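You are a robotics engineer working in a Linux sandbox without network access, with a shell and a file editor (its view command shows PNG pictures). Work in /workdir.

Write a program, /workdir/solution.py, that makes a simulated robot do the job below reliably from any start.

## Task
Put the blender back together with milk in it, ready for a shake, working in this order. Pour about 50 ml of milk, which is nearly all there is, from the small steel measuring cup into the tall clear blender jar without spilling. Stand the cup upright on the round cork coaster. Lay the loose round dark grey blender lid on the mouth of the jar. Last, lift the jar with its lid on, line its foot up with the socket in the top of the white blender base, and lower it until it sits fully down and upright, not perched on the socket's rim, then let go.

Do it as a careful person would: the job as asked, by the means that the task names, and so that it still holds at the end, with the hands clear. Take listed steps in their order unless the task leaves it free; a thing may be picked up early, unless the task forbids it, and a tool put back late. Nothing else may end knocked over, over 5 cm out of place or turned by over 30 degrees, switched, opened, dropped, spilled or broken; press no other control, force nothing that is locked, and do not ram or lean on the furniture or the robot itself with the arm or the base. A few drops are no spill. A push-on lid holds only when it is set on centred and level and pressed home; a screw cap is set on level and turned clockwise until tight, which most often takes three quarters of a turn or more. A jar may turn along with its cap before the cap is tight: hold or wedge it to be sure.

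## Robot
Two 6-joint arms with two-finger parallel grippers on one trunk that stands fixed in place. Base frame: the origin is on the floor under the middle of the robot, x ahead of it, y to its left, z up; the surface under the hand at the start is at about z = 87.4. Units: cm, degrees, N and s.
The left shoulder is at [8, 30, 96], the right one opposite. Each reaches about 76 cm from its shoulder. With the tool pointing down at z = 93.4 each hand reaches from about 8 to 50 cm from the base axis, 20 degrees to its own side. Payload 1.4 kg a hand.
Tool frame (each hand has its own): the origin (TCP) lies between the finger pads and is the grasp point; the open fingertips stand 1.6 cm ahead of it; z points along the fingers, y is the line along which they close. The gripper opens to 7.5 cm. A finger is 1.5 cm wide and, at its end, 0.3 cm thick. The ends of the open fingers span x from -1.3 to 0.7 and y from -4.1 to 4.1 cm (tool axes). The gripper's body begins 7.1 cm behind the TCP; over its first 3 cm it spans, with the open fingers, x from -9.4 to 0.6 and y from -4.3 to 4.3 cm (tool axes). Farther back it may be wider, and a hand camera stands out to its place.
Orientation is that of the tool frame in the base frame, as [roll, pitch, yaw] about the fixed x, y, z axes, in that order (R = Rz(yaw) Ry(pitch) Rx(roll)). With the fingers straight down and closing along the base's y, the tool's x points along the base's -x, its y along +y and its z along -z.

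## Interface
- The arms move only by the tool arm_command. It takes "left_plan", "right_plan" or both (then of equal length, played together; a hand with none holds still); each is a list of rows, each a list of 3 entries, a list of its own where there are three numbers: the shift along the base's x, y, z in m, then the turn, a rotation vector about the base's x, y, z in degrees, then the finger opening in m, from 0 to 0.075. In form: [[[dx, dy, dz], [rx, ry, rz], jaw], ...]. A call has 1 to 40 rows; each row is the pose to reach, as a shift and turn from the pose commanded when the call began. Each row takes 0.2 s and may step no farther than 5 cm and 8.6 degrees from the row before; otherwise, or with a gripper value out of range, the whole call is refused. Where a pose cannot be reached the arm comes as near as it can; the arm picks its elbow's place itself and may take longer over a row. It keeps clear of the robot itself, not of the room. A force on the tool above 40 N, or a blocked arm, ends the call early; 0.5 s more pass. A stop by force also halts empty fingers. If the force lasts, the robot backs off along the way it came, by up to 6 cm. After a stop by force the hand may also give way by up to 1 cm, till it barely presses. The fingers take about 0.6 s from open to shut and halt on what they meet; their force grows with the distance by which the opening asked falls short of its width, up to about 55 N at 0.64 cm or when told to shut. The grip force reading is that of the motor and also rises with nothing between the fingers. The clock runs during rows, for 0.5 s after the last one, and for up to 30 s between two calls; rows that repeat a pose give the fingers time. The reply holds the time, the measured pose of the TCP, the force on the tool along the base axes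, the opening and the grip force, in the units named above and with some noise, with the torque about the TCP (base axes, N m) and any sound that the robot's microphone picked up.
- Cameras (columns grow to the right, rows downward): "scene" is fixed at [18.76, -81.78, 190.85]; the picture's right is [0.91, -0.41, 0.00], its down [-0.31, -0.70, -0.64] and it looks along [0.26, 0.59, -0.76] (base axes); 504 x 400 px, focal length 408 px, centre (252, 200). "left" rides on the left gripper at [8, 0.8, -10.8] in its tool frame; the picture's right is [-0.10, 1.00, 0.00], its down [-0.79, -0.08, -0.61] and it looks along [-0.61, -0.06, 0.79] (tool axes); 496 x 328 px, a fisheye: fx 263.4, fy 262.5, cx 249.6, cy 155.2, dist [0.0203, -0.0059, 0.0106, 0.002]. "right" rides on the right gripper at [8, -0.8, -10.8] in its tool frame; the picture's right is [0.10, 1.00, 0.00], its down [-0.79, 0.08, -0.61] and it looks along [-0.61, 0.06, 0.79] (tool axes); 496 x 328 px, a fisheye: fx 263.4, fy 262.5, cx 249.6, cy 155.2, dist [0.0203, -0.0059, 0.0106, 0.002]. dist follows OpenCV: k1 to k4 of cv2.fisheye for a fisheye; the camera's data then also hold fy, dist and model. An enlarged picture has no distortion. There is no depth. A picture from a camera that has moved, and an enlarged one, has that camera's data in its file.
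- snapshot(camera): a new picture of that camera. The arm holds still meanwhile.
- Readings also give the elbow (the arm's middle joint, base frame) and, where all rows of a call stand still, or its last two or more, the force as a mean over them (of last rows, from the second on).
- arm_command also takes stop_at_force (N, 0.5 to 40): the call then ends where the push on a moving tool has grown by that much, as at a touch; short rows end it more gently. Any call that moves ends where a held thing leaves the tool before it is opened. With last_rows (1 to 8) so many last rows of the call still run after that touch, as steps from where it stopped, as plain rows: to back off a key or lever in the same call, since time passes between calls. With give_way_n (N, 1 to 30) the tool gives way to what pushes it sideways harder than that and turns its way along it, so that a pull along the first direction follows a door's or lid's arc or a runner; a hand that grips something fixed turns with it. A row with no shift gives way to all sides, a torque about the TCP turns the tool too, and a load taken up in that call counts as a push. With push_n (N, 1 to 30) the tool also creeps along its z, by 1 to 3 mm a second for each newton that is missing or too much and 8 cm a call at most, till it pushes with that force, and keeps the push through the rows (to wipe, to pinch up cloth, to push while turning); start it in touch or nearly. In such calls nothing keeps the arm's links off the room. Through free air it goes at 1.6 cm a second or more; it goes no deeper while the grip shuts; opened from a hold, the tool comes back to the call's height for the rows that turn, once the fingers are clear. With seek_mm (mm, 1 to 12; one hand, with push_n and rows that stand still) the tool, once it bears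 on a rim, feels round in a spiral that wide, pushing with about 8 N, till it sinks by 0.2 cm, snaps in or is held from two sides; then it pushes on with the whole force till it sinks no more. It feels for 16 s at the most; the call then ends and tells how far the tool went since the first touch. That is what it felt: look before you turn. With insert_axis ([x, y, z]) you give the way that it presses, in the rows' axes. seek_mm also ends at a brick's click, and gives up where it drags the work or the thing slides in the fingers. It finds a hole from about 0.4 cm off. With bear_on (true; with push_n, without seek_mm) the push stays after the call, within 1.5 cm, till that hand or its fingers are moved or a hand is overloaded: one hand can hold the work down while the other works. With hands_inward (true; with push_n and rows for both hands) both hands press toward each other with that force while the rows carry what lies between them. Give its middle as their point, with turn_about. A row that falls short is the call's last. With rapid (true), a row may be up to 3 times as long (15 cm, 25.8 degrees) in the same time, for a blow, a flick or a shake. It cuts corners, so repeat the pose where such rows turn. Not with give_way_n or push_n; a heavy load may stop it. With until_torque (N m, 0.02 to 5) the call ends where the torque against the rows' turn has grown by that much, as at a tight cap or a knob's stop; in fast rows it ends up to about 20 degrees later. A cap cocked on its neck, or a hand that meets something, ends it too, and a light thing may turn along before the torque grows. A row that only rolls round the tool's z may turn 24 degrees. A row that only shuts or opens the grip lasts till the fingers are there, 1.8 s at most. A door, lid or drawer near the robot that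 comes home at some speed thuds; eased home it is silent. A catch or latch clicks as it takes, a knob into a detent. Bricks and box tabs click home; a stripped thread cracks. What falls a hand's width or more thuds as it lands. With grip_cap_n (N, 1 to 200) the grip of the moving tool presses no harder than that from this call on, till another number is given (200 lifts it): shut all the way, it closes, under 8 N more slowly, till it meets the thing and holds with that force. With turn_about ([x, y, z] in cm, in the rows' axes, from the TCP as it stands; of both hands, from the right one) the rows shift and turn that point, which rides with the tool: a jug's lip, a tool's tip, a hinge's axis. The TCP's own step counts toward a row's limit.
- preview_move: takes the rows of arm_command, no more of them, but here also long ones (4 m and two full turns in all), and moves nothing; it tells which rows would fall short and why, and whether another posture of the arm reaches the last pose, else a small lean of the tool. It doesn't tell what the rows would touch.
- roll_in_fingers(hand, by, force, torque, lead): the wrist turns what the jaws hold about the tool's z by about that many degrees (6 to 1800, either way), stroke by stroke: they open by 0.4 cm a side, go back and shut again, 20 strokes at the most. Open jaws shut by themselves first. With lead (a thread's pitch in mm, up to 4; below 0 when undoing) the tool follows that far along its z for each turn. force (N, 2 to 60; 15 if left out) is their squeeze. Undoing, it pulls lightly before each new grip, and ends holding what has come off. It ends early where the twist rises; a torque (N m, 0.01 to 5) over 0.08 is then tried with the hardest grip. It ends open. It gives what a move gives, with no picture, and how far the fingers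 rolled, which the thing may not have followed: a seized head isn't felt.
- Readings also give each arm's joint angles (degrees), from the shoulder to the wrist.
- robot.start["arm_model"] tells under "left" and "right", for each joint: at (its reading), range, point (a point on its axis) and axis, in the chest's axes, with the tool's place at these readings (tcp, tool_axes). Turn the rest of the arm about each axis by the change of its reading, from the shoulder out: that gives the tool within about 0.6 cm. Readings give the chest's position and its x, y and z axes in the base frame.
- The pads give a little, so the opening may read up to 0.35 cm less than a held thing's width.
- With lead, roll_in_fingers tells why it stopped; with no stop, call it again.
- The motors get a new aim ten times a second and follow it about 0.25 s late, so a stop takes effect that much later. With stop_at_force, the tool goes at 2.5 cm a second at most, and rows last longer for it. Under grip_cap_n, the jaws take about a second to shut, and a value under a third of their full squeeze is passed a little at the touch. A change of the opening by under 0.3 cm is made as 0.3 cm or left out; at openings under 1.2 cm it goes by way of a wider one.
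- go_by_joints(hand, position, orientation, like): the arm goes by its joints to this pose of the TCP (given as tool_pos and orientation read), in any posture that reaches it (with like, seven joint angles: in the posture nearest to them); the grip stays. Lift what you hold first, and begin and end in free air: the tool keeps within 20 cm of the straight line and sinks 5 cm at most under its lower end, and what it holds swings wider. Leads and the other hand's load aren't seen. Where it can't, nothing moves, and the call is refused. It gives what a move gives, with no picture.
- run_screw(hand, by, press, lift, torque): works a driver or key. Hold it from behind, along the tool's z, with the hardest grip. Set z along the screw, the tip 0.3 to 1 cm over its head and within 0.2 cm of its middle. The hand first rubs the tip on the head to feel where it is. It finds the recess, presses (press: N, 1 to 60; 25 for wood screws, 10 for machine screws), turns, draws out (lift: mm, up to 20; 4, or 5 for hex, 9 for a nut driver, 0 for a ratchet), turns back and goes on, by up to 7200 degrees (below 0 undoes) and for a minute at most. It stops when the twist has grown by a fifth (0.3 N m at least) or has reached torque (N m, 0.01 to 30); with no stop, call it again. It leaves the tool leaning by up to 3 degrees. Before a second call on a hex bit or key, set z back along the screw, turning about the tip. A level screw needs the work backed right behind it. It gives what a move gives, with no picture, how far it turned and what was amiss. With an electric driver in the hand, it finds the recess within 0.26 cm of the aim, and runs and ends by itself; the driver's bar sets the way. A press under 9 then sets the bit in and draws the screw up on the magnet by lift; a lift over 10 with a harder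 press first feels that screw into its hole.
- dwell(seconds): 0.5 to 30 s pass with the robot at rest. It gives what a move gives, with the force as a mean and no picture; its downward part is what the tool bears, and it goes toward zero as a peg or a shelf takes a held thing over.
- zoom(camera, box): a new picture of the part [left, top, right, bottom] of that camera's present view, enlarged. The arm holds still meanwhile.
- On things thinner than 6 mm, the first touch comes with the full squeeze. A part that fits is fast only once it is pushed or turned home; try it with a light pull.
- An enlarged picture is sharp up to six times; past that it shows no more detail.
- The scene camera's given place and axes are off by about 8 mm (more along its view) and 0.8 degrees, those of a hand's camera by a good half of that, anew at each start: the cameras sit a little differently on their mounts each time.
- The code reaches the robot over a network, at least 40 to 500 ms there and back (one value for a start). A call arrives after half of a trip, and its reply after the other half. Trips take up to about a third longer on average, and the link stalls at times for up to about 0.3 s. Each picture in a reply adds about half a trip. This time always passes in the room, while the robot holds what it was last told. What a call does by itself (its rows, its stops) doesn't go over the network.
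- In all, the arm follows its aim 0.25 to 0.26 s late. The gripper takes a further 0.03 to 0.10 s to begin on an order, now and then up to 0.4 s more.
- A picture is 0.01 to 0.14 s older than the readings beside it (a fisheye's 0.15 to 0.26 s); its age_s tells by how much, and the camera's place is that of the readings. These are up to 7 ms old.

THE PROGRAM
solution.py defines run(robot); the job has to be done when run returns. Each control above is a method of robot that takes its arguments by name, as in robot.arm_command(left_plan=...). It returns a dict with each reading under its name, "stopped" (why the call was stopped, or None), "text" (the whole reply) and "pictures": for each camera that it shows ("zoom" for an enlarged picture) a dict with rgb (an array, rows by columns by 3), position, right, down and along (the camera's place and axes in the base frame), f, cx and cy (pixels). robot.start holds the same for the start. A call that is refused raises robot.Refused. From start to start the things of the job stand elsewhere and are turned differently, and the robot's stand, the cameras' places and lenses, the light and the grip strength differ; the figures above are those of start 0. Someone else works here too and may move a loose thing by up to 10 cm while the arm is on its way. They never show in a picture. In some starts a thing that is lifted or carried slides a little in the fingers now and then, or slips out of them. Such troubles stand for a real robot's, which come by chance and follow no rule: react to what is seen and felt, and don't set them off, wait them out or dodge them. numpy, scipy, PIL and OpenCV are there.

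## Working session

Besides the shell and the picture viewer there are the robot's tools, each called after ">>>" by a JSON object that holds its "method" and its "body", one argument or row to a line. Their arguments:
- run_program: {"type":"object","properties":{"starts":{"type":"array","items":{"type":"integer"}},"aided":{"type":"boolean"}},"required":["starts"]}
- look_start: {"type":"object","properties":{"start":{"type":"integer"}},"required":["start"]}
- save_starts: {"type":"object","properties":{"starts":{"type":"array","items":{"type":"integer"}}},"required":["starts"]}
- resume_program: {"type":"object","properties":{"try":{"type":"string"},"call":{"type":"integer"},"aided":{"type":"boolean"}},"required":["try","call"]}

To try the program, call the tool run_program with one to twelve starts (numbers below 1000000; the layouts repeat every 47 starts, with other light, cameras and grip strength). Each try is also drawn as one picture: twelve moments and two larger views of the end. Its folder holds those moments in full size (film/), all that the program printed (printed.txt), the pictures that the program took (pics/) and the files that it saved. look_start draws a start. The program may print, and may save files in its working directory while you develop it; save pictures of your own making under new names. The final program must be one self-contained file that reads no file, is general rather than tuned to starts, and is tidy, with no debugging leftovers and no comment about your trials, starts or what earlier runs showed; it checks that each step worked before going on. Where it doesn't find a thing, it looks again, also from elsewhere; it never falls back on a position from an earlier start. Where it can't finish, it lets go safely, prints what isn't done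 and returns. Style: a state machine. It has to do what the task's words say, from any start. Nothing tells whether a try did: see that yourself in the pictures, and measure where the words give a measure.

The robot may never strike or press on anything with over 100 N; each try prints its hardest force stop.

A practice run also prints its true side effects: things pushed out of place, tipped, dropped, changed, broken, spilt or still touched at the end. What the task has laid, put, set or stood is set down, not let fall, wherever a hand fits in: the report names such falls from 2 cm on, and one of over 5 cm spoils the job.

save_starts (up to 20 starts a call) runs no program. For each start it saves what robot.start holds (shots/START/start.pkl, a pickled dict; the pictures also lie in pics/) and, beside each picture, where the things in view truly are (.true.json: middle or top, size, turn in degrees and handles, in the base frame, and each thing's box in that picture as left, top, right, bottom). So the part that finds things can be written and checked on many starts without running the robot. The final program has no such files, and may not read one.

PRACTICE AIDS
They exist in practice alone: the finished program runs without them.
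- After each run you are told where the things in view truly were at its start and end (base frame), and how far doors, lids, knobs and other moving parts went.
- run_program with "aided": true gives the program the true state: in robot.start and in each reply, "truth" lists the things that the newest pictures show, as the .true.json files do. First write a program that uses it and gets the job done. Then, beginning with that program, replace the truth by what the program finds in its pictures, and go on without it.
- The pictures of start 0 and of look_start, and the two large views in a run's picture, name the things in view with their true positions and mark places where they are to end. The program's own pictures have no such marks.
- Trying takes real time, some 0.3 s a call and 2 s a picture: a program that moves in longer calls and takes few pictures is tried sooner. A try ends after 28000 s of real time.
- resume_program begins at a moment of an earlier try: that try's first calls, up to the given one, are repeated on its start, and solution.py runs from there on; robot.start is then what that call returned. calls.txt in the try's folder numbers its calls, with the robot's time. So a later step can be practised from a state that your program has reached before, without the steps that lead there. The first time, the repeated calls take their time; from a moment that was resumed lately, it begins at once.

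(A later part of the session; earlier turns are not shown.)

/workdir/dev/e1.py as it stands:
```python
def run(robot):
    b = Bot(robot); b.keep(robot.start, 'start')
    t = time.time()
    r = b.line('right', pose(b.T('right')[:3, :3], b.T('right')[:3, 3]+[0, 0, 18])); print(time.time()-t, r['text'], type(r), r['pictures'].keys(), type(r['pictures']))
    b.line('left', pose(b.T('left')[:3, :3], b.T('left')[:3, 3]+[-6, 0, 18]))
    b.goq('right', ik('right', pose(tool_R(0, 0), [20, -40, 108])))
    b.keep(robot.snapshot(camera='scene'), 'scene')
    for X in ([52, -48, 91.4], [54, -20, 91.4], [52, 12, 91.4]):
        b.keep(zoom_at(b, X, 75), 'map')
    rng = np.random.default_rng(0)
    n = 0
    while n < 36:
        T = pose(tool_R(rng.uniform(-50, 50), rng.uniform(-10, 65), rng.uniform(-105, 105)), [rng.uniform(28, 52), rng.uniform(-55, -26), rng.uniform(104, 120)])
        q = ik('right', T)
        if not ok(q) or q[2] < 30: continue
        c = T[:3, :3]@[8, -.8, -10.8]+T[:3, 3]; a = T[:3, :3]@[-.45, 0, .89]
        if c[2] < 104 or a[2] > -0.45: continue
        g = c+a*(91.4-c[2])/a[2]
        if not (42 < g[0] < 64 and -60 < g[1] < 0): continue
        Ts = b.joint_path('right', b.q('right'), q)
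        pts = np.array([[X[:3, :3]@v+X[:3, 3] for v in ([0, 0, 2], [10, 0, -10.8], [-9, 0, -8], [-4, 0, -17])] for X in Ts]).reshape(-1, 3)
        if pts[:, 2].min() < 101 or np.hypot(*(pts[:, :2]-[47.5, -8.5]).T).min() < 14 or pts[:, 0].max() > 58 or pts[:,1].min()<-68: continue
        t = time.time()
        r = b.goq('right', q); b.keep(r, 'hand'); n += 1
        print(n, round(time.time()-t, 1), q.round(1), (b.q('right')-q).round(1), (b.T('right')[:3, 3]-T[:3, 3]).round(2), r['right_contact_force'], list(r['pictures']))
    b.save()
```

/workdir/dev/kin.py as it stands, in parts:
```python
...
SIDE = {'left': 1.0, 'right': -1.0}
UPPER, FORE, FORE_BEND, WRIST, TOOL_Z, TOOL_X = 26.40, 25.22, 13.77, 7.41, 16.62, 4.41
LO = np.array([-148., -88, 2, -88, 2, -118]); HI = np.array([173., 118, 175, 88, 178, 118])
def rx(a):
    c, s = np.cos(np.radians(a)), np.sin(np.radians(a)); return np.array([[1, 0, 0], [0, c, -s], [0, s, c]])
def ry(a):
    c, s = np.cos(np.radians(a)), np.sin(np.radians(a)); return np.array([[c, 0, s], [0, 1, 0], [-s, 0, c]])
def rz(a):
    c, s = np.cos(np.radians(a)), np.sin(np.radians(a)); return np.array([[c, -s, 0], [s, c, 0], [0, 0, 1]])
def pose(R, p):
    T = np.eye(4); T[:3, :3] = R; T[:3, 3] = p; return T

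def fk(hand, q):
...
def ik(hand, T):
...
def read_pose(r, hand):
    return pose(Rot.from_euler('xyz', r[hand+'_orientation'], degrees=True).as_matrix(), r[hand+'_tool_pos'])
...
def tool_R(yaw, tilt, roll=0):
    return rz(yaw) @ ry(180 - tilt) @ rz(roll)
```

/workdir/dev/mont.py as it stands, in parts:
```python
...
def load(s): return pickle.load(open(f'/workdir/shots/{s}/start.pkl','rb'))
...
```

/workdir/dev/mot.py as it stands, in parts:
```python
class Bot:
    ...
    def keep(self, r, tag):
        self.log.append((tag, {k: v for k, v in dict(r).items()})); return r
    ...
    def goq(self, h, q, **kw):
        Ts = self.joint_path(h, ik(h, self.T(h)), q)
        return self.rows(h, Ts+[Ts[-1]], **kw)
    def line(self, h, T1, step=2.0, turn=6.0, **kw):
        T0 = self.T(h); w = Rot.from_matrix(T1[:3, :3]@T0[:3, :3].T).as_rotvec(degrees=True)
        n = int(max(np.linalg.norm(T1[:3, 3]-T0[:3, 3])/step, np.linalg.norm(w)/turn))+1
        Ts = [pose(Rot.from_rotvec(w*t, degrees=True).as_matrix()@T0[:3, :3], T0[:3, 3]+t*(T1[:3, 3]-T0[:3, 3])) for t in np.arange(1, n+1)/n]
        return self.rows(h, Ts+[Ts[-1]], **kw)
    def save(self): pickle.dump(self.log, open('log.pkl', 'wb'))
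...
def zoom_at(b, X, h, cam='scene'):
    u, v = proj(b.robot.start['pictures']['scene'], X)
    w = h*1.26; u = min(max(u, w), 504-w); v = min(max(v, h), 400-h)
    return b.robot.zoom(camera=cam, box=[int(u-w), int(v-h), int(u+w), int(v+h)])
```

>>> {"method": "run_program", "body": {
  "starts": [0],
  "aided": true
}}

```text
start 0: the program ran to its end; ended at 124 s after 43 calls; force stops 0; side effects: none; picture: runs/005_start0/film.png
truly, at the start (base frame, cm): measuring cup middle [49.5, -33.8, 94.0], turned -173.0 degrees; blender jar middle [48.7, -6.2, 102.4], turned -117.0 degrees; cork coaster middle [45.2, 15.9, 91.6], turned -55.0 degrees; blender jar lid middle [50.0, -50.0, 93.5], turned -180.0 degrees; blender base jar seat top [76.5, -26.5, 104.9], turned -80.0 degrees; knotted salt sachet middle [47.5, 38.5, 95.5], turned 180.0 degrees; crumpled freezer bag middle [57.0, 54.0, 93.1], turned 180.0 degrees; coffee carafe middle [46.1, -86.3, 104.2], turned 138.0 degrees; small cutting board middle [56.0, 58.5, 91.6], turned -180.0 degrees; corner cupboard door middle [25.3, -69.9, 48.7], turned to 0.0 degrees (shut 0.0, open 100.0); pot cupboard right door middle [39.9, 27.1, 48.7], turned to 0.0 degrees (shut 0.0, open 100.0)
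truly, at the end (base frame, cm): measuring cup middle [49.5, -33.8, 94.0], turned -173.0 degrees; blender jar middle [48.7, -6.2, 102.4], turned -117.0 degrees; cork coaster middle [45.2, 15.9, 91.6], turned -55.0 degrees; blender jar lid middle [50.0, -50.0, 93.5], turned -180.0 degrees; blender base jar seat top [76.5, -26.5, 104.9], turned -80.0 degrees; knotted salt sachet middle [47.5, 38.5, 95.5], turned 180.0 degrees; blender base dial middle [66.7, -28.2, 98.4], turned to 0.0 degrees (shut 0.0, open 140.0); crumpled freezer bag middle [57.0, 54.0, 93.1], turned 180.0 degrees; small cutting board middle [56.0, 58.5, 91.6], turned -180.0 degrees; kettle switch middle [69.4, -41.0, 95.2], turned to 0.0 degrees (shut 0.0, open 14.0)
truly, parts that move: corner cupboard door turns from 0 (shut) to 100 (open) degrees: 0 at the start, 0 to 0 on the way, 0 at the end; pot cupboard right door turns from 0 (shut) to 100 (open) degrees: 0 at the start, 0 to 0 on the way, 0 at the end; blender base dial turns from 0 (shut) to 140 (open) degrees: 0 at the start, 0 to 0 on the way, 0 at the end; kettle switch turns from 0 (shut) to 14 (open) degrees: 0 at the start, 0 to 0 on the way, 0 at the end; breakfast top drawer slides from 0 (shut) to 400 (open) mm: 0 at the start, 0 to 0 on the way, 0 at the end; kettle lid turns from 0 (shut) to 82 (open) degrees: -0 at the start, -0 to -0 on the way, -0 at the end; toaster cancel button slides from 0 (shut) to 2 (open) mm: -0 at the start, -0 to -0 on the way, -0 at the end; toaster browning dial turns from 0 (shut) to 250 (open) degrees: 100 at the start, 100 to 100 on the way, 100 at the end
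.6] [0.04 0.07 0.68] [-3.3, 0.8, -2.5] []
16 3.4 [-14.2  17.4  70.4  76.5  94.5 -54.8] [ 0.1 -0.1  0.  -0.6  0.5  1.2] [ 0.12 -0.05  0.08] [-3.3, 0.5, -2.1] []
17 1.5 [ 16.7   0.3  76.1  84.  116.2 -15.3] [-0.5  0.8  0.  -0.5 -1.  -1. ] [ 0.41  0.1  -0.44] [4.0, 0.7, 4.2] []
18 2.3 [-11.2 -25.8 123.4  34.2  68.8  56.3] [ 0.2 -0.2 -1.   2.3  0.9 -0.6] [-0.4  -0.06  0.1 ] [2.5, 0.3, 3.1] []
19 1.1 [  5.5  -7.9  78.   75.3 105.4  67.3] [-0.1 -0.7  1.  -1.2 -0.4 -0.2] [0.06 0.02 0.05] [-2.6, -1.4, -4.0] []
20 1.3 [-3.3 18.7 64.3 82.  81.5 31.6] [ 0.1  0.  -0.3  0.1  0.5  0.6] [ 0.04 -0.07  0.09] [-6.0, 1.4, -4.2] []
21 3.0 [  -0.6  -33.5  110.9   59.5   68.7 -112.6] [ 0.6 -0.2 -0.   0.2  1.1  0.8] [-0.12 -0.02 -0.02] [0.3, -0.7, 2.1] []
22 1.8 [ -37.6   -0.9   91.8   63.5   78.8 -106.8] [ 0.1 -0.2  0.2 -0.5 -0.5 -0.7] [0.32 0.13 0.18] [-1.6, 1.2, -0.9] []
23 2.0 [-21.9  18.4  69.2  67.2  83.1  -4.1] [-0.6 -0.3  0.6 -0.3 -0.7 -0.1] [-0.16 -0.16 -0.11] [-7.8, 2.7, -5.7] []
24 1.6 [-26.2  -5.5 100.3  55.9  61.1  44.7] [ 0.3  0.1  0.1  0.4  0.4 -0.3] [-0.12  0.13 -0.28] [4.0, -1.9, 1.0] []
25 1.9 [ -2.8  -6.4  87.3  79.8  85.4 -16.7] [-0.6  0.5 -0.4  0.3 -1.   0.2] [ 0.08  0.02 -0.05] [1.2, -0.8, 1.3] []
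26 1.7 [-18.1  35.2  45.4  84.2  85.7 -89.3] [ 0.3 -1.9  1.9 -0.8 -0.3 -0.2] [-0.22  0.48  0.55] [-6.8, 3.0, -4.6] []
27 3.3 [ 0.1 -7.3 96.6 61.2 95.9 63.1] [-1.5  0.3  0.5 -0.6 -1.2 -1.5] [ 0.07 -0.57 -0.41] [-1.8, -1.8, -0.8] []
28 1.5 [-15.5 -32.9 130.3  32.3  84.2  73. ] [ 0.6 -0.   0.2 -0.6  0.8  0.3] [0.19 0.07 0.06] [-0.3, 2.6, 0.4] []
29 1.7 [-16.3   2.2  87.7  60.4  89.7  27.5] [ 0.1 -0.9  0.9 -0.7 -0.3  0.2] [-0.1   0.23  0.11] [-4.0, 2.0, -2.6] []
30 2.0 [ 22.1 -14.6 103.9  67.2 123.6  -5.6] [-0.6  0.6 -0.6 -0.  -0.2  0.3] [ 0.24 -0.13  0.01] [2.0, -0.2, 2.0] []
31 1.8 [  0.1  16.1  66.   70.2  94.4 -79.3] [-0.2 -2.2  3.5 -2.1  0.5 -0.8] [-0.43 -0.3  -0.05] [-5.5, -0.3, -3.2] []
32 1.3 [ -4.1  -1.3  78.4  76.2 103.5 -43.4] [-0.2  0.9 -0.9 -0.4 -1.3 -0.9] [ 0.69  0.18 -0.02] [3.6, -0.1, 2.3] []
33 0.8 [-12.6 -16.6 107.4  45.3 110.2 -58. ] [-0.1 -0.1  0.2  0.8  0.1  0.8] [-0.36  0.03 -0.27] [3.0, 0.0, 3.2] []
34 3.3 [-20.7  32.6  37.4  84.7  98.4  96.3] [-0.2  1.3 -3.7  2.4 -0.3 -0.7] [-0.16 -0.08  0.52] [-5.8, 2.1, -4.3] []
35 2.2 [-22.2  24.2  61.8  80.5  60.4  16.8] [ 0.3  0.7  0.3 -0.2  1.4  1.1] [ 0.11 -0.07 -0.72] [5.6, -3.3, 2.9] []
36 2.5 [ 20.9 -31.3 117.7  59.1 118.  -29.9] [-0.5 -0.  -1.9  2.  -1.7 -0.5] [-0.27  0.11  0.54] [1.7, -0.4, 1.7] []
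```

```bash
cd /workdir; head -c 2500 runs/005_start0/printed.txt; ls runs/005_start0/pics | head -20
```

```text
1.3954923152923584 time_s: 2.2
left_tool_pos: [30.55, 30.25, 88.53]
left_orientation: [179.4, 0.0, 180.0]
left_contact_force: [-0.4, -0.3, 0.1]
left_ft_torque: [0.02, 0.06, 0.02]
left_gripper_width: 7.49
left_grip_force: 0.0
left_joint angles: [-0.2, 7.9, 0.0, 118.2, 53.9, 90.6, -0.2]
left_elbow: [11.59, 29.97, 122.19]
right_tool_pos: [24.69, -59.47, 101.37]
right_orientation: [-179.8, 0.5, 179.8]
right_contact_force: [-2.6, 2.9, -1.7]
right_ft_torque: [0.01, -0.02, -0.05]
right_gripper_width: 7.49
right_grip_force: 0.1
right_joint angles: [-52.0, 23.6, 0.0, 68.1, 87.8, 89.8, -51.8]
right_elbow: [13.71, -39.89, 120.19]
right hand out of reach, approached as far as the arm can: row 8 (row 8: joint 4 at its end (1 is at the shoulder); short by 1.8 cm and 0.0 degrees)
right joints allow a turn about the tool's z of: [10.0, -60.0]
chest position: [-0.01, 0.01, 96.0]
chest axes: [[1.0, 0.0, 0.0], [0.0, 1.0, 0.0], [0.0, 0.0, 1.0]] <class 'dict'> dict_keys([]) <class 'dict'>
1 1.5 [-22.7  -5.9  73.5  84.2  85.1 -64.8] [ 0.5 -0.4 -0.2  0.4  0.6  0.9] [-0.2   0.23  0.24] [1.0, -1.6, 3.3] []
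2 3.0 [  8.4 -32.3 124.1  50.8 105.6 103.6] [ 0.9  0.9 -1.2  1.3  0.7  0.3] [-0.03  0.21  0.16] [0.9, -0.7, 3.0] []
3 2.0 [ -5.3  15.7  66.6  82.7 104.3  28.6] [ 0.1 -0.6  0.4 -0.7 -0.3  0.5] [0.12 0.09 0.13] [-4.6, 0.8, -3.5] []
4 2.2 [-35.9 -15.8  96.7  60.3  95.9 -95.3] [ 0.1  0.4  0.3 -0.5  0.3 -0.2] [ 0.17 -0.14 -0.26] [2.5, -0.5, 2.4] []
5 3.2 [ -5.2 -24.2 101.4  55.3  89.2  84.6] [-0.  -0.1 -0.3  0.7  0.4  0.1] [-0.23 -0.08 -0.01] [1.3, -1.1, 2.0] []
6 1.6 [-19.9   1.4  91.5  63.8  80.4  30.4] [ 0.5 -0.3  0.4 -0.3  0.3  0.7] [0.08 0.27 0.03] [-2.7, 0.9, -2.5] []
7 1.2 [ 10.1 -12.9 100.2  68.8 117.1  81.8] [-1.  -0.1 -0.1 -0.6 -1.4 -1.4] [ 0.14 -0.1   0.14] [1.9, -1.3, 1.5] []
8 2.8 [ -6.5  -3.7  99.9  57.4 108.6 -68.3] [ 0.2 -1.   1.1 -0.3  0.3  0.2] [-0.37  0.15 -0.09] [0.9, 2.1, 0.6] []
9 1.2 [ -7.1  10.9  79.3  60.8 108.6 -74.3] [-0.2 -0.3 -0.2 -0.4 -0.4  0.1] [ 0.12 -0.09  0.24] [-4.9, 0.9, -2.9] []
10 3.5 [-15.5  12.3  73.5  67.1  77.3  72.7] [-0.2 -0.5  1.2 -1.1 -0.  -1.3] [-0.08 -0.15 -0.19] [-1.0, 1.0, 0.1] []
11 2.7 [-32.4   1.   77.1  78.1  84.8 -55. ] [ 0.3  1.5 -0.9 -0.1  0.1  1. ] [ 0.58 -0.11 -0.33] [2.5, -0.8, 0.5] []
12 0.8 [-28.2   7.1  77.7  83.9  70.1 -49. ] [-0.3 -1.4  0.3 -0.3  0.7 -0. ] [-0.34 -0.18  0.6 ] [-0.4, 0.1, 2.4] []
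13 1.1 [-23.6  -5.6  98.   54.4  93.5 -42.8] [-0.2  0.5  0.1  0.9 -0.9  0. ] [-0.13  0.27 -0.52] [3.3, -1.6, 1.7] []
14 1.2 [ 000_left.json
000_left.png
000_right.json
000_right.png
000_scene.json
000_scene.png
005_scene.json
005_scene.png
006_zoom.json
006_zoom.png
007_zoom.json
007_zoom.png
008_zoom.json
008_zoom.png
```

```bash
cd /workdir; python3 - <<'E'
s=open('dev/e1.py').read()
s=s.replace("r = b.goq('right', q); b.keep(r, 'hand'); n += 1","r = b.goq('right', q); b.keep({**r, **robot.snapshot(camera='right')}, 'hand'); n += 1")
s=s.replace("        print(n, round","        if n < 2: print(b.log[-1][1]['text'])\n        if 0: print(n, round")
s=s.replace("; print(time.time()-t, r['text'], type(r), r['pictures'].keys(), type(r['pictures']))","")
open('dev/e1.py','w').write(s)
E
cat dev/kin.py dev/mot.py dev/e1.py > solution.py
```

```text
(no output)
```

>>> {"method": "run_program", "body": {
  "starts": [0],
  "aided": true
}}

```text
start 0: the program ran to its end; ended at 127 s after 79 calls; force stops 0; side effects: none; picture: runs/006_start0/film.png
truly, at the start (base frame, cm): measuring cup middle [49.5, -33.8, 94.0], turned -173.0 degrees; blender jar middle [48.7, -6.2, 102.4], turned -117.0 degrees; cork coaster middle [45.2, 15.9, 91.6], turned -55.0 degrees; blender jar lid middle [50.0, -50.0, 93.5], turned -180.0 degrees; blender base jar seat top [76.5, -26.5, 104.9], turned -80.0 degrees; knotted salt sachet middle [47.5, 38.5, 95.5], turned 180.0 degrees; crumpled freezer bag middle [57.0, 54.0, 93.1], turned 180.0 degrees; coffee carafe middle [46.1, -86.3, 104.2], turned 138.0 degrees; small cutting board middle [56.0, 58.5, 91.6], turned -180.0 degrees; corner cupboard door middle [25.3, -69.9, 48.7], turned to 0.0 degrees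 (shut 0.0, open 100.0); pot cupboard right door middle [39.9, 27.1, 48.7], turned to 0.0 degrees (shut 0.0, open 100.0)
truly, at the end (base frame, cm): measuring cup middle [49.5, -33.8, 94.0], turned -173.0 degrees; blender jar middle [48.7, -6.2, 102.4], turned -117.0 degrees; cork coaster middle [45.2, 15.9, 91.6], turned -55.0 degrees; blender jar lid middle [50.0, -50.0, 93.5], turned -180.0 degrees; blender base jar seat top [76.5, -26.5, 104.9], turned -80.0 degrees; knotted salt sachet middle [47.5, 38.5, 95.5], turned 180.0 degrees; blender base dial middle [66.7, -28.2, 98.4], turned to 0.0 degrees (shut 0.0, open 140.0); crumpled freezer bag middle [57.0, 54.0, 93.1], turned 180.0 degrees; small cutting board middle [56.0, 58.5, 91.6], turned -180.0 degrees; kettle switch middle [69.4, -41.0, 95.2], turned to 0.0 degrees (shut 0.0, open 14.0)
truly, parts that move: corner cupboard door turns from 0 (shut) to 100 (open) degrees: 0 at the start, 0 to 0 on the way, 0 at the end; pot cupboard right door turns from 0 (shut) to 100 (open) degrees: 0 at the start, 0 to 0 on the way, 0 at the end; blender base dial turns from 0 (shut) to 140 (open) degrees: 0 at the start, 0 to 0 on the way, 0 at the end; kettle switch turns from 0 (shut) to 14 (open) degrees: 0 at the start, 0 to 0 on the way, 0 at the end; breakfast top drawer slides from 0 (shut) to 400 (open) mm: 0 at the start, 0 to 0 on the way, 0 at the end; kettle lid turns from 0 (shut) to 82 (open) degrees: -0 at the start, -0 to -0 on the way, -0 at the end; coffee maker brew button slides from 0 (shut) to 3 (open) mm: -0 at the start, -0 to -0 on the way, -0 at the end; coffee maker lid turns from 0 (shut) to 100 (open) degrees: -0 at the start, -0 to -0 on the way, -0 at the end
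taken
```

```bash
cd /workdir; python3 - <<'E'
import pickle,cv2,numpy as np
L=pickle.load(open('/workdir/runs/006_start0/log.pkl','rb'))
ims=[r['pictures']['right']['rgb'] for t,r in L if t=='hand'][:12]
cv2.imwrite('/workdir/dev/a.png',np.vstack([np.hstack(ims[i:i+3]) for i in range(0,12,3)])[...,::-1])
E
```

```text
(no output)
```

View /workdir/dev/a.png

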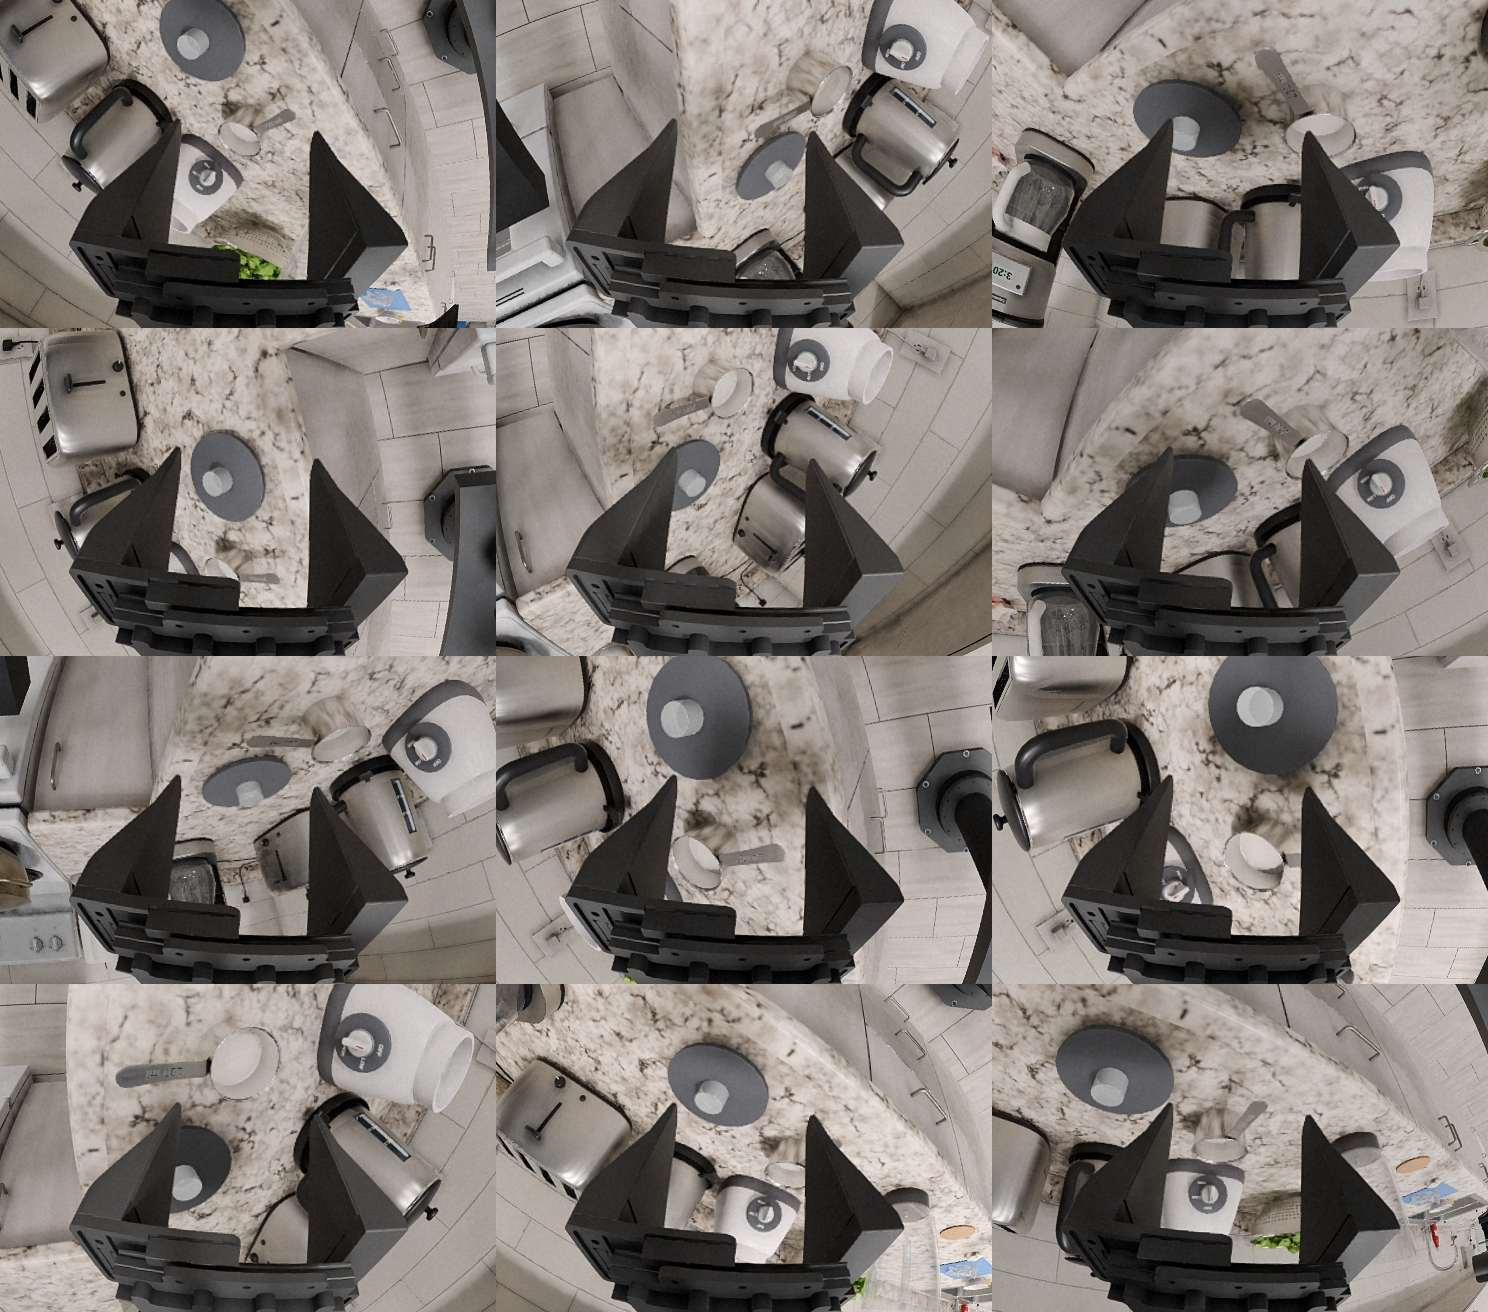

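```bash
cd /workdir; cat > dev/vis0.py <<'E'
from kin import *
from scipy.optimize import least_squares
TOP = 91.4
class View:
    def __init__(self, p):
        self.rgb = p['rgb']; self.grey = cv2.cvtColor(self.rgb, cv2.COLOR_RGB2GRAY).astype(np.float32)
        U, _, Vt = np.linalg.svd(np.array([p['right'], p['down'], p['along']]).T)
        self.T = pose(U@Vt, p['position']); self.f = np.array([p['f'], p.get('fy', p['f'])]); self.c = np.array([p['cx'], p['cy']])-0.5
        self.dist = np.array(p['dist']) if p.get('model') == 'fisheye' else None
    def project(self, X, T=None):
        T = self.T if T is None else T
        d = (X-T[:3, 3])@T[:3, :3]
        if self.dist is None: return d[..., :2]/np.maximum(d[..., 2:], 1e-3)*self.f+self.c
        r = np.hypot(d[..., 0], d[..., 1])+1e-9; t = np.minimum(np.arctan2(r, d[..., 2]), 1.6); k = self.dist; t2 = t*t
        return d[..., :2]*(t*(1+t2*(k[0]+t2*(k[1]+t2*(k[2]+t2*k[3]))))/r)[..., None]*self.f+self.c
    def rays(self, uv, T=None):
        T = self.T if T is None else T
        m = (np.asarray(uv, float)-self.c)/self.f
        if self.dist is None: d = np.concatenate([m, np.ones(m.shape[:-1]+(1,))], -1)
        else:
            r = np.linalg.norm(m, axis=-1)+1e-9; t = r.copy(); k = self.dist
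            for _ in range(8): t2 = t*t; t = r/(1+t2*(k[0]+t2*(k[1]+t2*(k[2]+t2*k[3]))))
            d = np.concatenate([m*(np.sin(t)/r)[..., None], np.cos(t)[..., None]], -1)
        d = d@T[:3, :3].T
        return d/np.linalg.norm(d, axis=-1, keepdims=True)
    def on_plane(self, uv, z, T=None):
        T = self.T if T is None else T
        d = self.rays(uv, T); return T[:3, 3]+d*((z-T[2, 3])/d[..., 2:])
CELL = 0.125; X0, X1, Y0, Y1 = 28, 84, -80, 44
GX, GY = np.meshgrid(np.arange(X0, X1, CELL), np.arange(Y0, Y1, CELL))
def cell_xy(uv, z=TOP): return np.c_[np.asarray(uv)*CELL+[X0, Y0], np.full(len(uv), z)]
def ortho(v, z=TOP, img=None):
    X = np.dstack([GX, GY, np.full_like(GX, z)])
    uv = v.project(X).astype(np.float32)
    im = cv2.remap(v.grey if img is None else img, uv[..., 0], uv[..., 1], cv2.INTER_CUBIC)
    h, w = v.grey.shape
    d = X-v.T[:3, 3]; n = np.linalg.norm(d, axis=-1)
    okk = (uv[..., 0] > 2) & (uv[..., 0] < w-3) & (uv[..., 1] > 2) & (uv[..., 1] < h-3) & (d@v.T[:3, 2] > 0)
    res = n*n/np.abs(d[..., 2])/v.f[0]
    return im, okk & (res < 0.55)
def flat(im, m):
    m = m.astype(np.float32); g = np.log(np.maximum(im, 8))
    mu = cv2.GaussianBlur(g*m, (0, 0), 12)/(cv2.GaussianBlur(m, (0, 0), 12)+1e-6)
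    return np.clip(128+260*cv2.GaussianBlur((g-mu)*m, (0, 0), 1.2), 0, 255).astype(np.uint8)
def nudge(T, x):
    return pose(Rot.from_rotvec(x[3:6], degrees=True).as_matrix()@T[:3, :3], T[:3, 3]+x[:3])
sift = cv2.SIFT_create(contrastThreshold=0.03)
def coarse(v, F, M, feats):
    im, m = ortho(v); m &= im > 60; G = flat(im, m)
    k, d = sift.detectAndCompute(G, cv2.erode(m.astype(np.uint8), np.ones((9, 9))))
    if d is None or len(k) < 10: return 0
    a = np.array([x.pt for x in k]); b, db = feats
    near = np.linalg.norm(a[:, None]-b[None], axis=-1) < 12/CELL
    D = np.sqrt(np.maximum((d*d).sum(1)[:, None]+(db*db).sum(1)[None]-2*d@db.T, 0))+1e4*~near
    j = np.argsort(D, 1)[:, :2]; i = np.arange(len(a)); good = D[i, j[:, 0]] < 0.85*D[i, j[:, 1]]
    if good.sum() < 8: return 0
    H, inl = cv2.findHomography(a[good], b[j[good, 0]], cv2.RANSAC, 3.0, maxIters=5000)
    inl = inl.ravel() > 0
    uv = v.project(cell_xy(a[good][inl])); X = cell_xy(b[j[good, 0]][inl])
    s = least_squares(lambda x: (v.project(X, nudge(v.T, x))-uv).ravel(), np.zeros(6), loss='soft_l1')
    v.T = nudge(v.T, s.x); return inl.sum()
def fine(v, F, M, R=12, S=5):
    im, m = ortho(v); m &= im > 45; G = flat(im, m)
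    both = cv2.blur((m & M).astype(np.float32), (2*R+1, 2*R+1)) > 0.97
    A, B = [], []
    for y in range(R+S, G.shape[0]-R-S, 12):
        for x in range(R+S, G.shape[1]-R-S, 12):
            if not both[y, x]: continue
            t = G[y-R:y+R+1, x-R:x+R+1]
            c = cv2.matchTemplate(F[y-R-S:y+R+S+1, x-R-S:x+R+S+1], t, cv2.TM_CCOEFF_NORMED)
            _, best, _, (i, j) = cv2.minMaxLoc(c)
            if best < 0.8 or min(i, j) == 0 or max(i, j) == 2*S: continue
            g = np.array([c[j, i+1]-c[j, i-1], c[j+1, i]-c[j-1, i]])/2
            xy = (c[j+1, i+1]+c[j-1, i-1]-c[j+1, i-1]-c[j-1, i+1])/4
            Hs = np.array([[c[j, i+1]+c[j, i-1]-2*best, xy], [xy, c[j+1, i]+c[j-1, i]-2*best]])
            if np.linalg.eigvalsh(Hs).max() > -0.01: continue
            A.append([x, y]); B.append(np.array([x+i-S, y+j-S])-np.linalg.solve(Hs, g))
    if len(A) < 12: return None
    uv = v.project(cell_xy(A)); X = cell_xy(B)
    s = least_squares(lambda x: (v.project(X, nudge(v.T, x))-uv).ravel(), np.zeros(6), loss='cauchy', f_scale=0.5)
    v.T = nudge(v.T, s.x); e = np.linalg.norm(s.fun.reshape(-1, 2), axis=1)
    return uv[e < 1.5], X[e < 1.5], np.median(e)
def build(maps):
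    acc = np.zeros(GX.shape, np.float32); M = np.zeros(GX.shape, bool)
    for v in maps:
        im, m = ortho(v); acc[m] = im[m]; M |= m
    M &= acc > 45
    F = flat(acc, M); k, d = sift.detectAndCompute(F, cv2.erode(M.astype(np.uint8), np.ones((9, 9))))
    return F, M, (np.array([x.pt for x in k]), d)
E
cat > dev/a1.py <<'E'
from vis0 import *
np.set_printoptions(precision=2,suppress=True,linewidth=150)
L=pickle.load(open('/workdir/runs/006_start0/log.pkl','rb'))
maps=[View(r['pictures']['zoom']) for t,r in L if t=='map']
F,M,feats=build(maps); cv2.imwrite('a.png',F.T)
out=[]
for t,r in L:
    if t!='hand': continue
    v=View(r['pictures']['right']); T0=v.T.copy(); t0=time.time()
    n=coarse(v,F,M,feats); o=fine(v,F,M); o=o and fine(v,F,M)
    if not o: print('fail',n); continue
    Tt=read_pose(r,'right'); E=v.T@np.linalg.inv(T0)
    print(n,len(o[0]),'%.2f'%o[2],'%.1fs'%(time.time()-t0),'dtcp',(E@Tt)[:3,3]-Tt[:3,3],'rot',Rot.from_matrix(E[:3,:3]).as_rotvec(degrees=True))
    out.append((r,v,T0,o))
pickle.dump((maps,out),open('reg.pkl','wb'))
E
cd dev; python3 a1.py
```

```text
286 362 0.15 0.6s dtcp [-1.76  0.17 -0.11] rot [-0.77  2.17  3.54]
86 99 0.21 0.4s dtcp [-1.92  0.11 -0.84] rot [-2.91  2.19  3.27]
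306 300 0.23 0.5s dtcp [-2.05  0.27 -0.14] rot [-0.23  2.84  3.88]
229 191 0.11 0.4s dtcp [-1.45  0.56 -0.53] rot [-0.2   3.02  3.55]
132 194 0.26 0.4s dtcp [-1.97  0.04 -1.15] rot [-3.02  1.52  2.91]
259 318 0.24 0.5s dtcp [-2.06  0.3  -0.15] rot [-0.67  1.41  3.9 ]
88 106 0.21 0.4s dtcp [-1.97  0.03 -0.59] rot [-1.69  3.16  3.21]
188 184 0.17 0.4s dtcp [-1.72  0.39 -0.18] rot [-1.02  3.36  3.65]
252 212 0.18 0.4s dtcp [-1.72  0.39 -0.32] rot [-1.16  3.44  3.36]
200 202 0.28 0.4s dtcp [-2.12  0.2  -0.61] rot [-1.17  0.84  3.78]
271 293 0.13 0.6s dtcp [-1.67  0.45 -0.21] rot [0.03 1.85 4.  ]
267 329 0.19 0.5s dtcp [-1.84  0.14  0.01] rot [-0.1   0.49  3.72]
230 265 0.15 0.5s dtcp [-1.84  0.25 -0.28] rot [-0.59  2.57  3.56]
259 364 0.29 0.5s dtcp [-1.77  0.04 -0.28] rot [-1.95  3.37  3.25]
167 124 0.13 0.3s dtcp [-1.86  0.5  -0.84] rot [-0.4   2.18  3.85]
306 287 0.25 0.6s dtcp [-1.88  0.11 -0.12] rot [0.04 2.37 3.86]
363 506 0.23 0.7s dtcp [-1.82 -0.08  0.05] rot [-1.86  3.59  3.41]
186 196 0.19 0.4s dtcp [-1.94  0.22 -0.61] rot [-2.65  0.59  2.83]
129 144 0.15 0.4s dtcp [-2.01  0.02 -0.83] rot [-2.33  2.39  3.26]
297 338 0.39 0.6s dtcp [-2.06 -0.   -0.15] rot [-0.6   1.21  4.05]
234 319 0.19 0.5s dtcp [-1.69  0.08 -0.2 ] rot [-2.63  0.42  2.95]
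226 255 0.14 0.4s dtcp [-1.59  0.51 -0.33] rot [-0.3   1.44  3.96]
319 290 0.16 0.5s dtcp [-2.06  0.01 -0.22] rot [-0.42  1.76  3.82]
211 232 0.21 0.5s dtcp [-1.91  0.33 -0.2 ] rot [-1.3   0.24  3.34]
325 446 0.21 0.7s dtcp [-1.93 -0.06  0.03] rot [-0.87  1.58  3.75]
207 203 0.27 0.4s dtcp [-1.71  0.31 -0.32] rot [0.09 1.76 4.37]
204 226 0.22 0.5s dtcp [-2.08  0.03 -0.48] rot [-1.59  2.01  3.5 ]
55 58 0.31 0.3s dtcp [-1.82  0.27 -0.91] rot [-2.61  1.65  2.9 ]
254 253 0.18 0.5s dtcp [-2.13  0.29 -0.27] rot [-0.86  2.17  3.8 ]
187 309 0.32 0.5s dtcp [-1.86 -0.02 -0.01] rot [-2.3   3.49  2.81]
270 279 0.17 0.5s dtcp [-1.65  0.09 -0.41] rot [-1.39  2.57  4.08]
312 424 0.19 0.6s dtcp [-1.75  0.23 -0.1 ] rot [-1.11  3.1   3.92]
224 239 0.15 0.5s dtcp [-1.61  0.34 -0.37] rot [-1.38  3.84  3.14]
156 130 0.16 0.4s dtcp [-2.02  0.48 -1.07] rot [-0.69  2.46  4.05]
306 297 0.22 0.5s dtcp [-1.96  0.08 -0.12] rot [-0.19  0.1   3.78]
158 259 0.14 0.4s dtcp [-1.83 -0.01 -0.05] rot [-3.16  2.98  2.9 ]
```

View /workdir/dev/a.png

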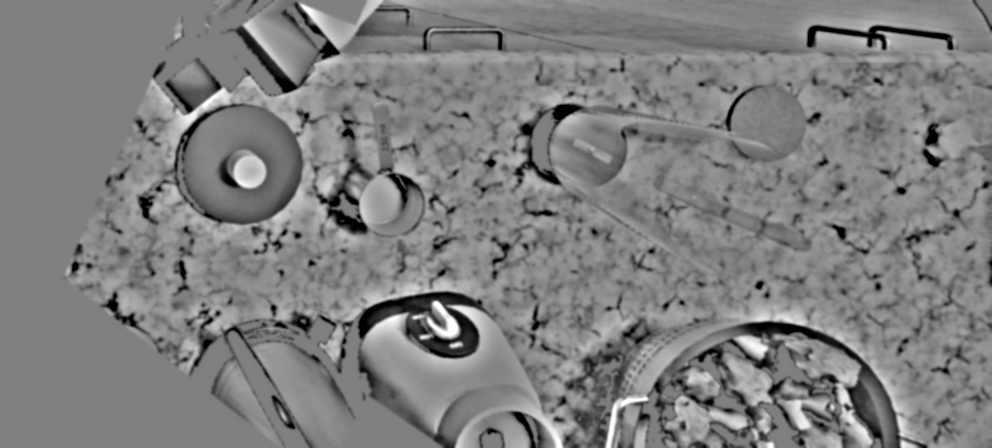

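```bash
cd /workdir/dev; cat > a2.py <<'E'
from vis0 import *
np.set_printoptions(precision=2,suppress=True,linewidth=150)
maps,out=pickle.load(open('reg.pkl','rb'))
sc=maps[0]; S0=sc.T.copy()
# directions in the scene camera
data=[]
for r,v,T0,(uv,X,_) in out:
    d=(X-S0[:3,3])@S0[:3,:3]
    k=np.linspace(0,len(uv)-1,min(len(uv),80)).astype(int)
    data.append((r,v,T0,uv[k],d[k]))
def pts(S,d):
    d=d@S[:3,:3].T; return S[:3,3]+d*((TOP-S[2,3])/d[:,2:])
# stage 1: tilt, free poses
from scipy.sparse import lil_matrix
def res(x):
    S=nudge(S0,[0,0,0,x[0],x[1],0])
    return np.concatenate([(v.project(pts(S,d),nudge(v.T,x[2+6*i:8+6*i]))-uv).ravel() for i,(r,v,T0,uv,d) in enumerate(data)])
N=sum(2*len(a[3]) for a in data); sp=lil_matrix((N,2+6*len(data))); sp[:,:2]=1; o=0
for i,a in enumerate(data): sp[o:o+2*len(a[3]),2+6*i:8+6*i]=1; o+=2*len(a[3])
s=least_squares(res,np.zeros(2+6*len(data)),jac_sparsity=sp,loss='soft_l1',f_scale=0.3,x_scale='jac',xtol=1e-10,ftol=1e-10,max_nfev=60)
print('tilt',s.x[:2],np.median(np.abs(s.fun)),np.median(np.abs(res(s.x*0))))
S1=nudge(S0,[0,0,0,s.x[0],s.x[1],0])
cams=[nudge(a[1].T,s.x[2+6*i:8+6*i]) for i,a in enumerate(data)]
pickle.dump((S1,cams,[a[0] for a in data],[a[2] for a in data]),open('cams.pkl','wb'))
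E
python3 a2.py
cat > a3.py <<'E'
from vis0 import *
np.set_printoptions(precision=2,suppress=True,linewidth=170)
S1,cams,rs,T0s=pickle.load(open('cams.pkl','rb'))
h='right'
Ts=[read_pose(r,h) for r in rs]; qs=np.array([ik(h,T) for T in Ts])
mount=np.mean([np.linalg.inv(T)@C for T,C in zip(Ts,T0s)],0); print(mount)
U,_,V=np.linalg.svd(mount[:3,:3]); mount[:3,:3]=U@V
def frames(hand,q):
    s=SIDE[hand]; R=rz(-s*q[0]); p0=np.array([6,30*s,96.]); p=p0+R@[2,0,0]; ax=[np.array([0,0,-s]),R[:,1],R[:,1],R[:,1]]; P=[p0,p]
    R=R@ry(q[1]); p=p+R@[0,0,UPPER]; P.append(p)
    R=R@ry(q[2]); p=p+R@ry(-FORE_BEND)@[0,0,FORE]; P.append(p)
    R=R@ry(q[3]); p=p+R@[0,0,WRIST]; P+= [p,p]; ax.append(-s*R[:,0])
    R=R@rx(-s*(q[4]-90))@rz(-s*q[5]); ax.append(-s*R[:,2])
    return np.array(P),np.array(ax),R
def grav(q):
    P,ax,R=frames(h,q)
    ms=[(1.47,(P[1]+P[2])/2,1),(0.98,(P[2]+P[3])/2,2),(0.47,(P[3]+P[4])/2,3),(0.4,P[4]+R@[0,0,1.],4),(0.7,P[4]+R@[1,0,7.],5)]
    return np.array([sum(ax[j]@np.cross((c-P[j])/100,[0,0,-9.81*m]) for m,c,l in ms if l>=j) for j in range(6)])
G=np.array([grav(q) for q in qs]); print(G.mean(0),G.std(0))
dq=np.sign(np.diff(qs,axis=0,prepend=qs[:1]))
def fit(use,name):
    def model(x,i):
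        q=qs[i]+x[10:16]
        if 'g' in use: q=q+x[16:22]*G[i]
        if 'b' in use: q=q+x[22:28]*np.tanh(G[i]/0.05)
        if 'd' in use: q=q+x[28:34]*dq[i]
        if 's' in use: q=q+x[34:40]*np.sin(np.radians(qs[i]))+x[40:46]*np.cos(np.radians(qs[i]))
        return fk(h,q)@nudge(mount,x[4:10])
    def res(x):
        o=[]
        for i,C in enumerate(cams):
            piv=np.array([50,-30,TOP]); Rz=rz(x[2]); Cw=pose(Rz@C[:3,:3],piv+Rz@(C[:3,3]-piv)*(1+x[3]/100)+[x[0],x[1],0])
            Mo=model(x,i); A=Cw@np.linalg.inv(mount); B=Mo@np.linalg.inv(mount)
            o+=[(A[:3,3]-B[:3,3])/0.1,Rot.from_matrix(A[:3,:3]@B[:3,:3].T).as_rotvec(degrees=True)/0.3]
        return np.concatenate(o+[x[:4]/2,x[4:10]/0.4,x[10:]/3])
    s=least_squares(res,np.zeros(46)); e=s.fun[:6*len(cams)].reshape(-1,6)*[.1,.1,.1,.3,.3,.3]
    print(name,'rms',e.std(0),'\n world',s.x[:4],'mount',s.x[4:10],'off',s.x[10:16],'\n g',s.x[16:22],'b',s.x[22:28],'d',s.x[28:34],'s',s.x[34:46])
for u in ('','g','gb','gd','gbd','gbds'): fit(u,u)
E
python3 a3.py
```

```text
tilt [-0.38 -1.07] 0.07153982443637119 0.11063552202006122
[[  0.1   -0.79  -0.61   7.95]
 [  1.     0.08   0.06  -0.81]
 [  0.    -0.61   0.79 -10.8 ]
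 [  0.     0.     0.     1.  ]]
[ 0.    5.2   5.45  0.66 -0.02  0.  ] [0.   2.33 0.34 0.23 0.13 0.03]
 rms [0.06 0.08 0.05 0.21 0.08 0.17] 
 world [-0.4   0.51 -0.29  0.72] mount [ 0.04  0.14 -0.23 -0.06  0.06 -0.1 ] off [-0.23  0.06  0.27  1.16 -0.55 -4.07] 
 g [0. 0. 0. 0. 0. 0.] b [0. 0. 0. 0. 0. 0.] d [0. 0. 0. 0. 0. 0.] s [0. 0. 0. 0. 0. 0. 0. 0. 0. 0. 0. 0.]
g rms [0.06 0.08 0.05 0.2  0.08 0.15] 
 world [-0.43  0.51 -0.28  0.71] mount [ 0.04  0.14 -0.22 -0.06  0.06 -0.1 ] off [-0.25 -0.09  0.34  1.09 -0.56 -4.09] 
 g [-0.    0.02 -0.01  0.16 -0.12  1.88] b [0. 0. 0. 0. 0. 0.] d [0. 0. 0. 0. 0. 0.] s [0. 0. 0. 0. 0. 0. 0. 0. 0. 0. 0. 0.]
gb rms [0.06 0.08 0.05 0.2  0.09 0.14] 
 world [-0.43  0.51 -0.28  0.69] mount [ 0.04  0.14 -0.22 -0.06  0.06 -0.1 ] off [-0.25 -0.04  0.18  0.55 -0.57 -4.1 ] 
 g [ 0.    0.02 -0.01  0.16 -0.75 -0.12] b [-0.   -0.04  0.18  0.54  0.11  0.15] d [0. 0. 0. 0. 0. 0.] s [0. 0. 0. 0. 0. 0. 0. 0. 0. 0. 0. 0.]
gd rms [0.05 0.05 0.05 0.2  0.09 0.09] 
 world [-0.4   0.49 -0.24  0.53] mount [ 0.01  0.15 -0.2  -0.06  0.06 -0.11] off [-0.31 -0.02  0.35  0.97 -0.61 -4.17] 
 g [ 0.    0.02 -0.01  0.19 -0.1   1.25] b [ 0.  0. -0. -0. -0.  0.] d [-0.13 -0.04 -0.01  0.02 -0.02 -0.04] s [0. 0. 0. 0. 0. 0. 0. 0. 0. 0. 0. 0.]
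gbd rms [0.05 0.05 0.05 0.2  0.09 0.09] 
 world [-0.4   0.49 -0.24  0.52] mount [ 0.01  0.15 -0.2  -0.06  0.06 -0.11] off [-0.31 -0.01  0.18  0.49 -0.61 -4.17] 
 g [-0.    0.02 -0.01  0.2  -0.64 -0.22] b [ 0.   -0.01  0.18  0.49  0.1   0.12] d [-0.13 -0.05 -0.01  0.02 -0.02 -0.03] s [0. 0. 0. 0. 0. 0. 0. 0. 0. 0. 0. 0.]
gbds rms [0.04 0.05 0.05 0.18 0.09 0.08] 
 world [-0.44  0.44 -0.33  0.66] mount [ 0.04  0.15 -0.25 -0.07  0.11 -0.11] off [-0.03 -0.53  0.26  0.14  0.02 -4.22] 
 g [ 0.    0.14  0.02  0.49 -0.12 -0.15] b [-0.   -0.53  0.26  0.14  0.11  0.06] d [-0.15 -0.05 -0.01 -0.01 -0.03 -0.01] s [ 0.32 -0.93 -0.25  0.66 -0.66 -0.05 -0.33  0.3  -0.04 -0.29 -0.4   0.13]
```

```bash
cd /workdir; cat > dev/e2.py <<'E'

MOUNT = {h: pose(np.array([[-0.0999*s, 0.995, 0], [-0.7885, -0.0792*s, -0.61], [-0.607, -0.061*s, 0.7924]]).T, [8, 0.8*s, -10.8]) for h, s in SIDE.items()}
def find_view(b, h, X, want, rng, xmax=36, zmin=96):
    best = None
    for _ in range(30000):
        q = rng.uniform(LO+6, HI-6); q[0] = rng.uniform(-60, 70); q[1] = rng.uniform(-60, 60)
        T = fk(h, q); C = T@MOUNT[h]; d = (np.array(X)-C[:3, 3])@C[:3, :3]
        if d[2] < 5 or abs(d[0]/d[2]) > 0.6 or not -0.45 < d[1]/d[2] < -0.2: continue
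        pts = np.array([T[:3, :3]@v+T[:3, 3] for v in ([0, 0, 2], [10, 0, -10.8], [-9, 0, -8], [-4, 0, -17])])
        if pts[:, 2].min() < zmin or pts[:, 0].max() > xmax or (pts[:, 1]*SIDE[h]).min() < -8 or pts[:, 0].min() < 15 or pts[:,1].min()<-62: continue
        c = np.linalg.norm(C[:3, 3]-want)
        if best is None or c < best[0]: best = (c, q)
    return best[1]
def hand_zoom(b, h, X, half):
    C = b.T(h)@MOUNT[h]; d = (np.array(X)-C[:3, 3])@C[:3, :3]; r = np.hypot(d[0], d[1]); t = np.arctan2(r, d[2])
    u, v = np.array([249.6, 155.2])+263*t*d[:2]/r; hh = min(half/np.linalg.norm(d)*263, 150); w = hh*1.5
    u = min(max(u, w), 496-w); v = min(max(v, hh), 328-hh)
    return b.robot.zoom(camera=h, box=[int(u-w), int(v-hh), int(u+w), int(v+hh)])
def safe_go(b, h, q):
    s = SIDE[h]
    b.goq(h, ik(h, pose(tool_R(0, 30), [24, 30*s, 106])))
    return b.goq(h, q)
def run(robot):
    b = Bot(robot); b.keep(robot.start, 'start'); rng = np.random.default_rng(1)
    tr = {t['name']: t for t in robot.start['truth']}
    for h in SIDE:
        b.line(h, pose(b.T(h)[:3, :3], b.T(h)[:3, 3]+[-2, 0, 12]))
        b.goq(h, np.array([-70., -25, 120, 60, 90, 0]))
    b.keep(robot.snapshot(camera='scene'), 'scene')
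    for X in ([52, -42, 91.4], [54, -14, 91.4], [52, 18, 91.4]):
        b.keep(zoom_at(b, X, 75), 'map')
    J = np.array(tr['blender jar']['centre']); S = np.array(tr['blender base jar seat']['top']); Cu = np.array(tr['measuring cup']['centre']); Li = np.array(tr['blender jar lid']['centre'])
    for X, hh in ((J, 62), (J-[0, 0, 9], 34), (J+[0, 0, 9], 45), (S, 34), (Cu, 38), (Li, 38)): b.keep(zoom_at(b, X, hh), 'szoom')
    for h, X, want, half in (('left', J, [18, 5, 103], 14), ('left', J, [30, 25, 125], 15), ('left', S, [35, 0, 130], 9), ('left', [50, 20, 91.4], [25, 30, 120], 0),('left', [50, 20, 91.4], [25, 10, 115], 0),
                             ('right', J, [18, -8, 103], 14), ('right', J, [30, -35, 120], 15), ('right', Cu, [25, -25, 98], 7), ('right', Cu, [30, -25, 118], 8), ('right', Li, [25, -40, 96], 7), ('right', S, [30, -20, 110], 12), ('right', [70, -20, 137], [25, -30, 110], 0)):
        if h == 'right' and b.q('left')[0] > -60: safe_go(b, 'left', np.array([-70., -25, 120, 60, 90, 0]))
        r = safe_go(b, h, find_view(b, h, X, np.array(want), rng, zmin=94 if want[2] < 100 else 98))
        b.keep({**r, **robot.snapshot(camera=h)}, 'hand')
        if half: b.keep({**r, **hand_zoom(b, h, X, half)}, 'hzoom')
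    for q in ([10, -20, 120, 0, 90, 0], [10, -20, 120, 0, 90, 90], [10, -20, 120, 0, 90, -90], [0, -20, 110, 60, 40, 30]):
        r = safe_go(b, 'right', np.array(q, float)*[0,1,1,1,1,1]+[-25,-20,0,0,0,0]); T = b.T('right')
        b.keep({**r, **zoom_at(b, T[:3, 3]+T[:3, :3]@[-2, 0, -12], 95)}, 'grip')
    b.save()
E
cat dev/kin.py dev/mot.py dev/e2.py > solution.py
```

```text
(no output)
```

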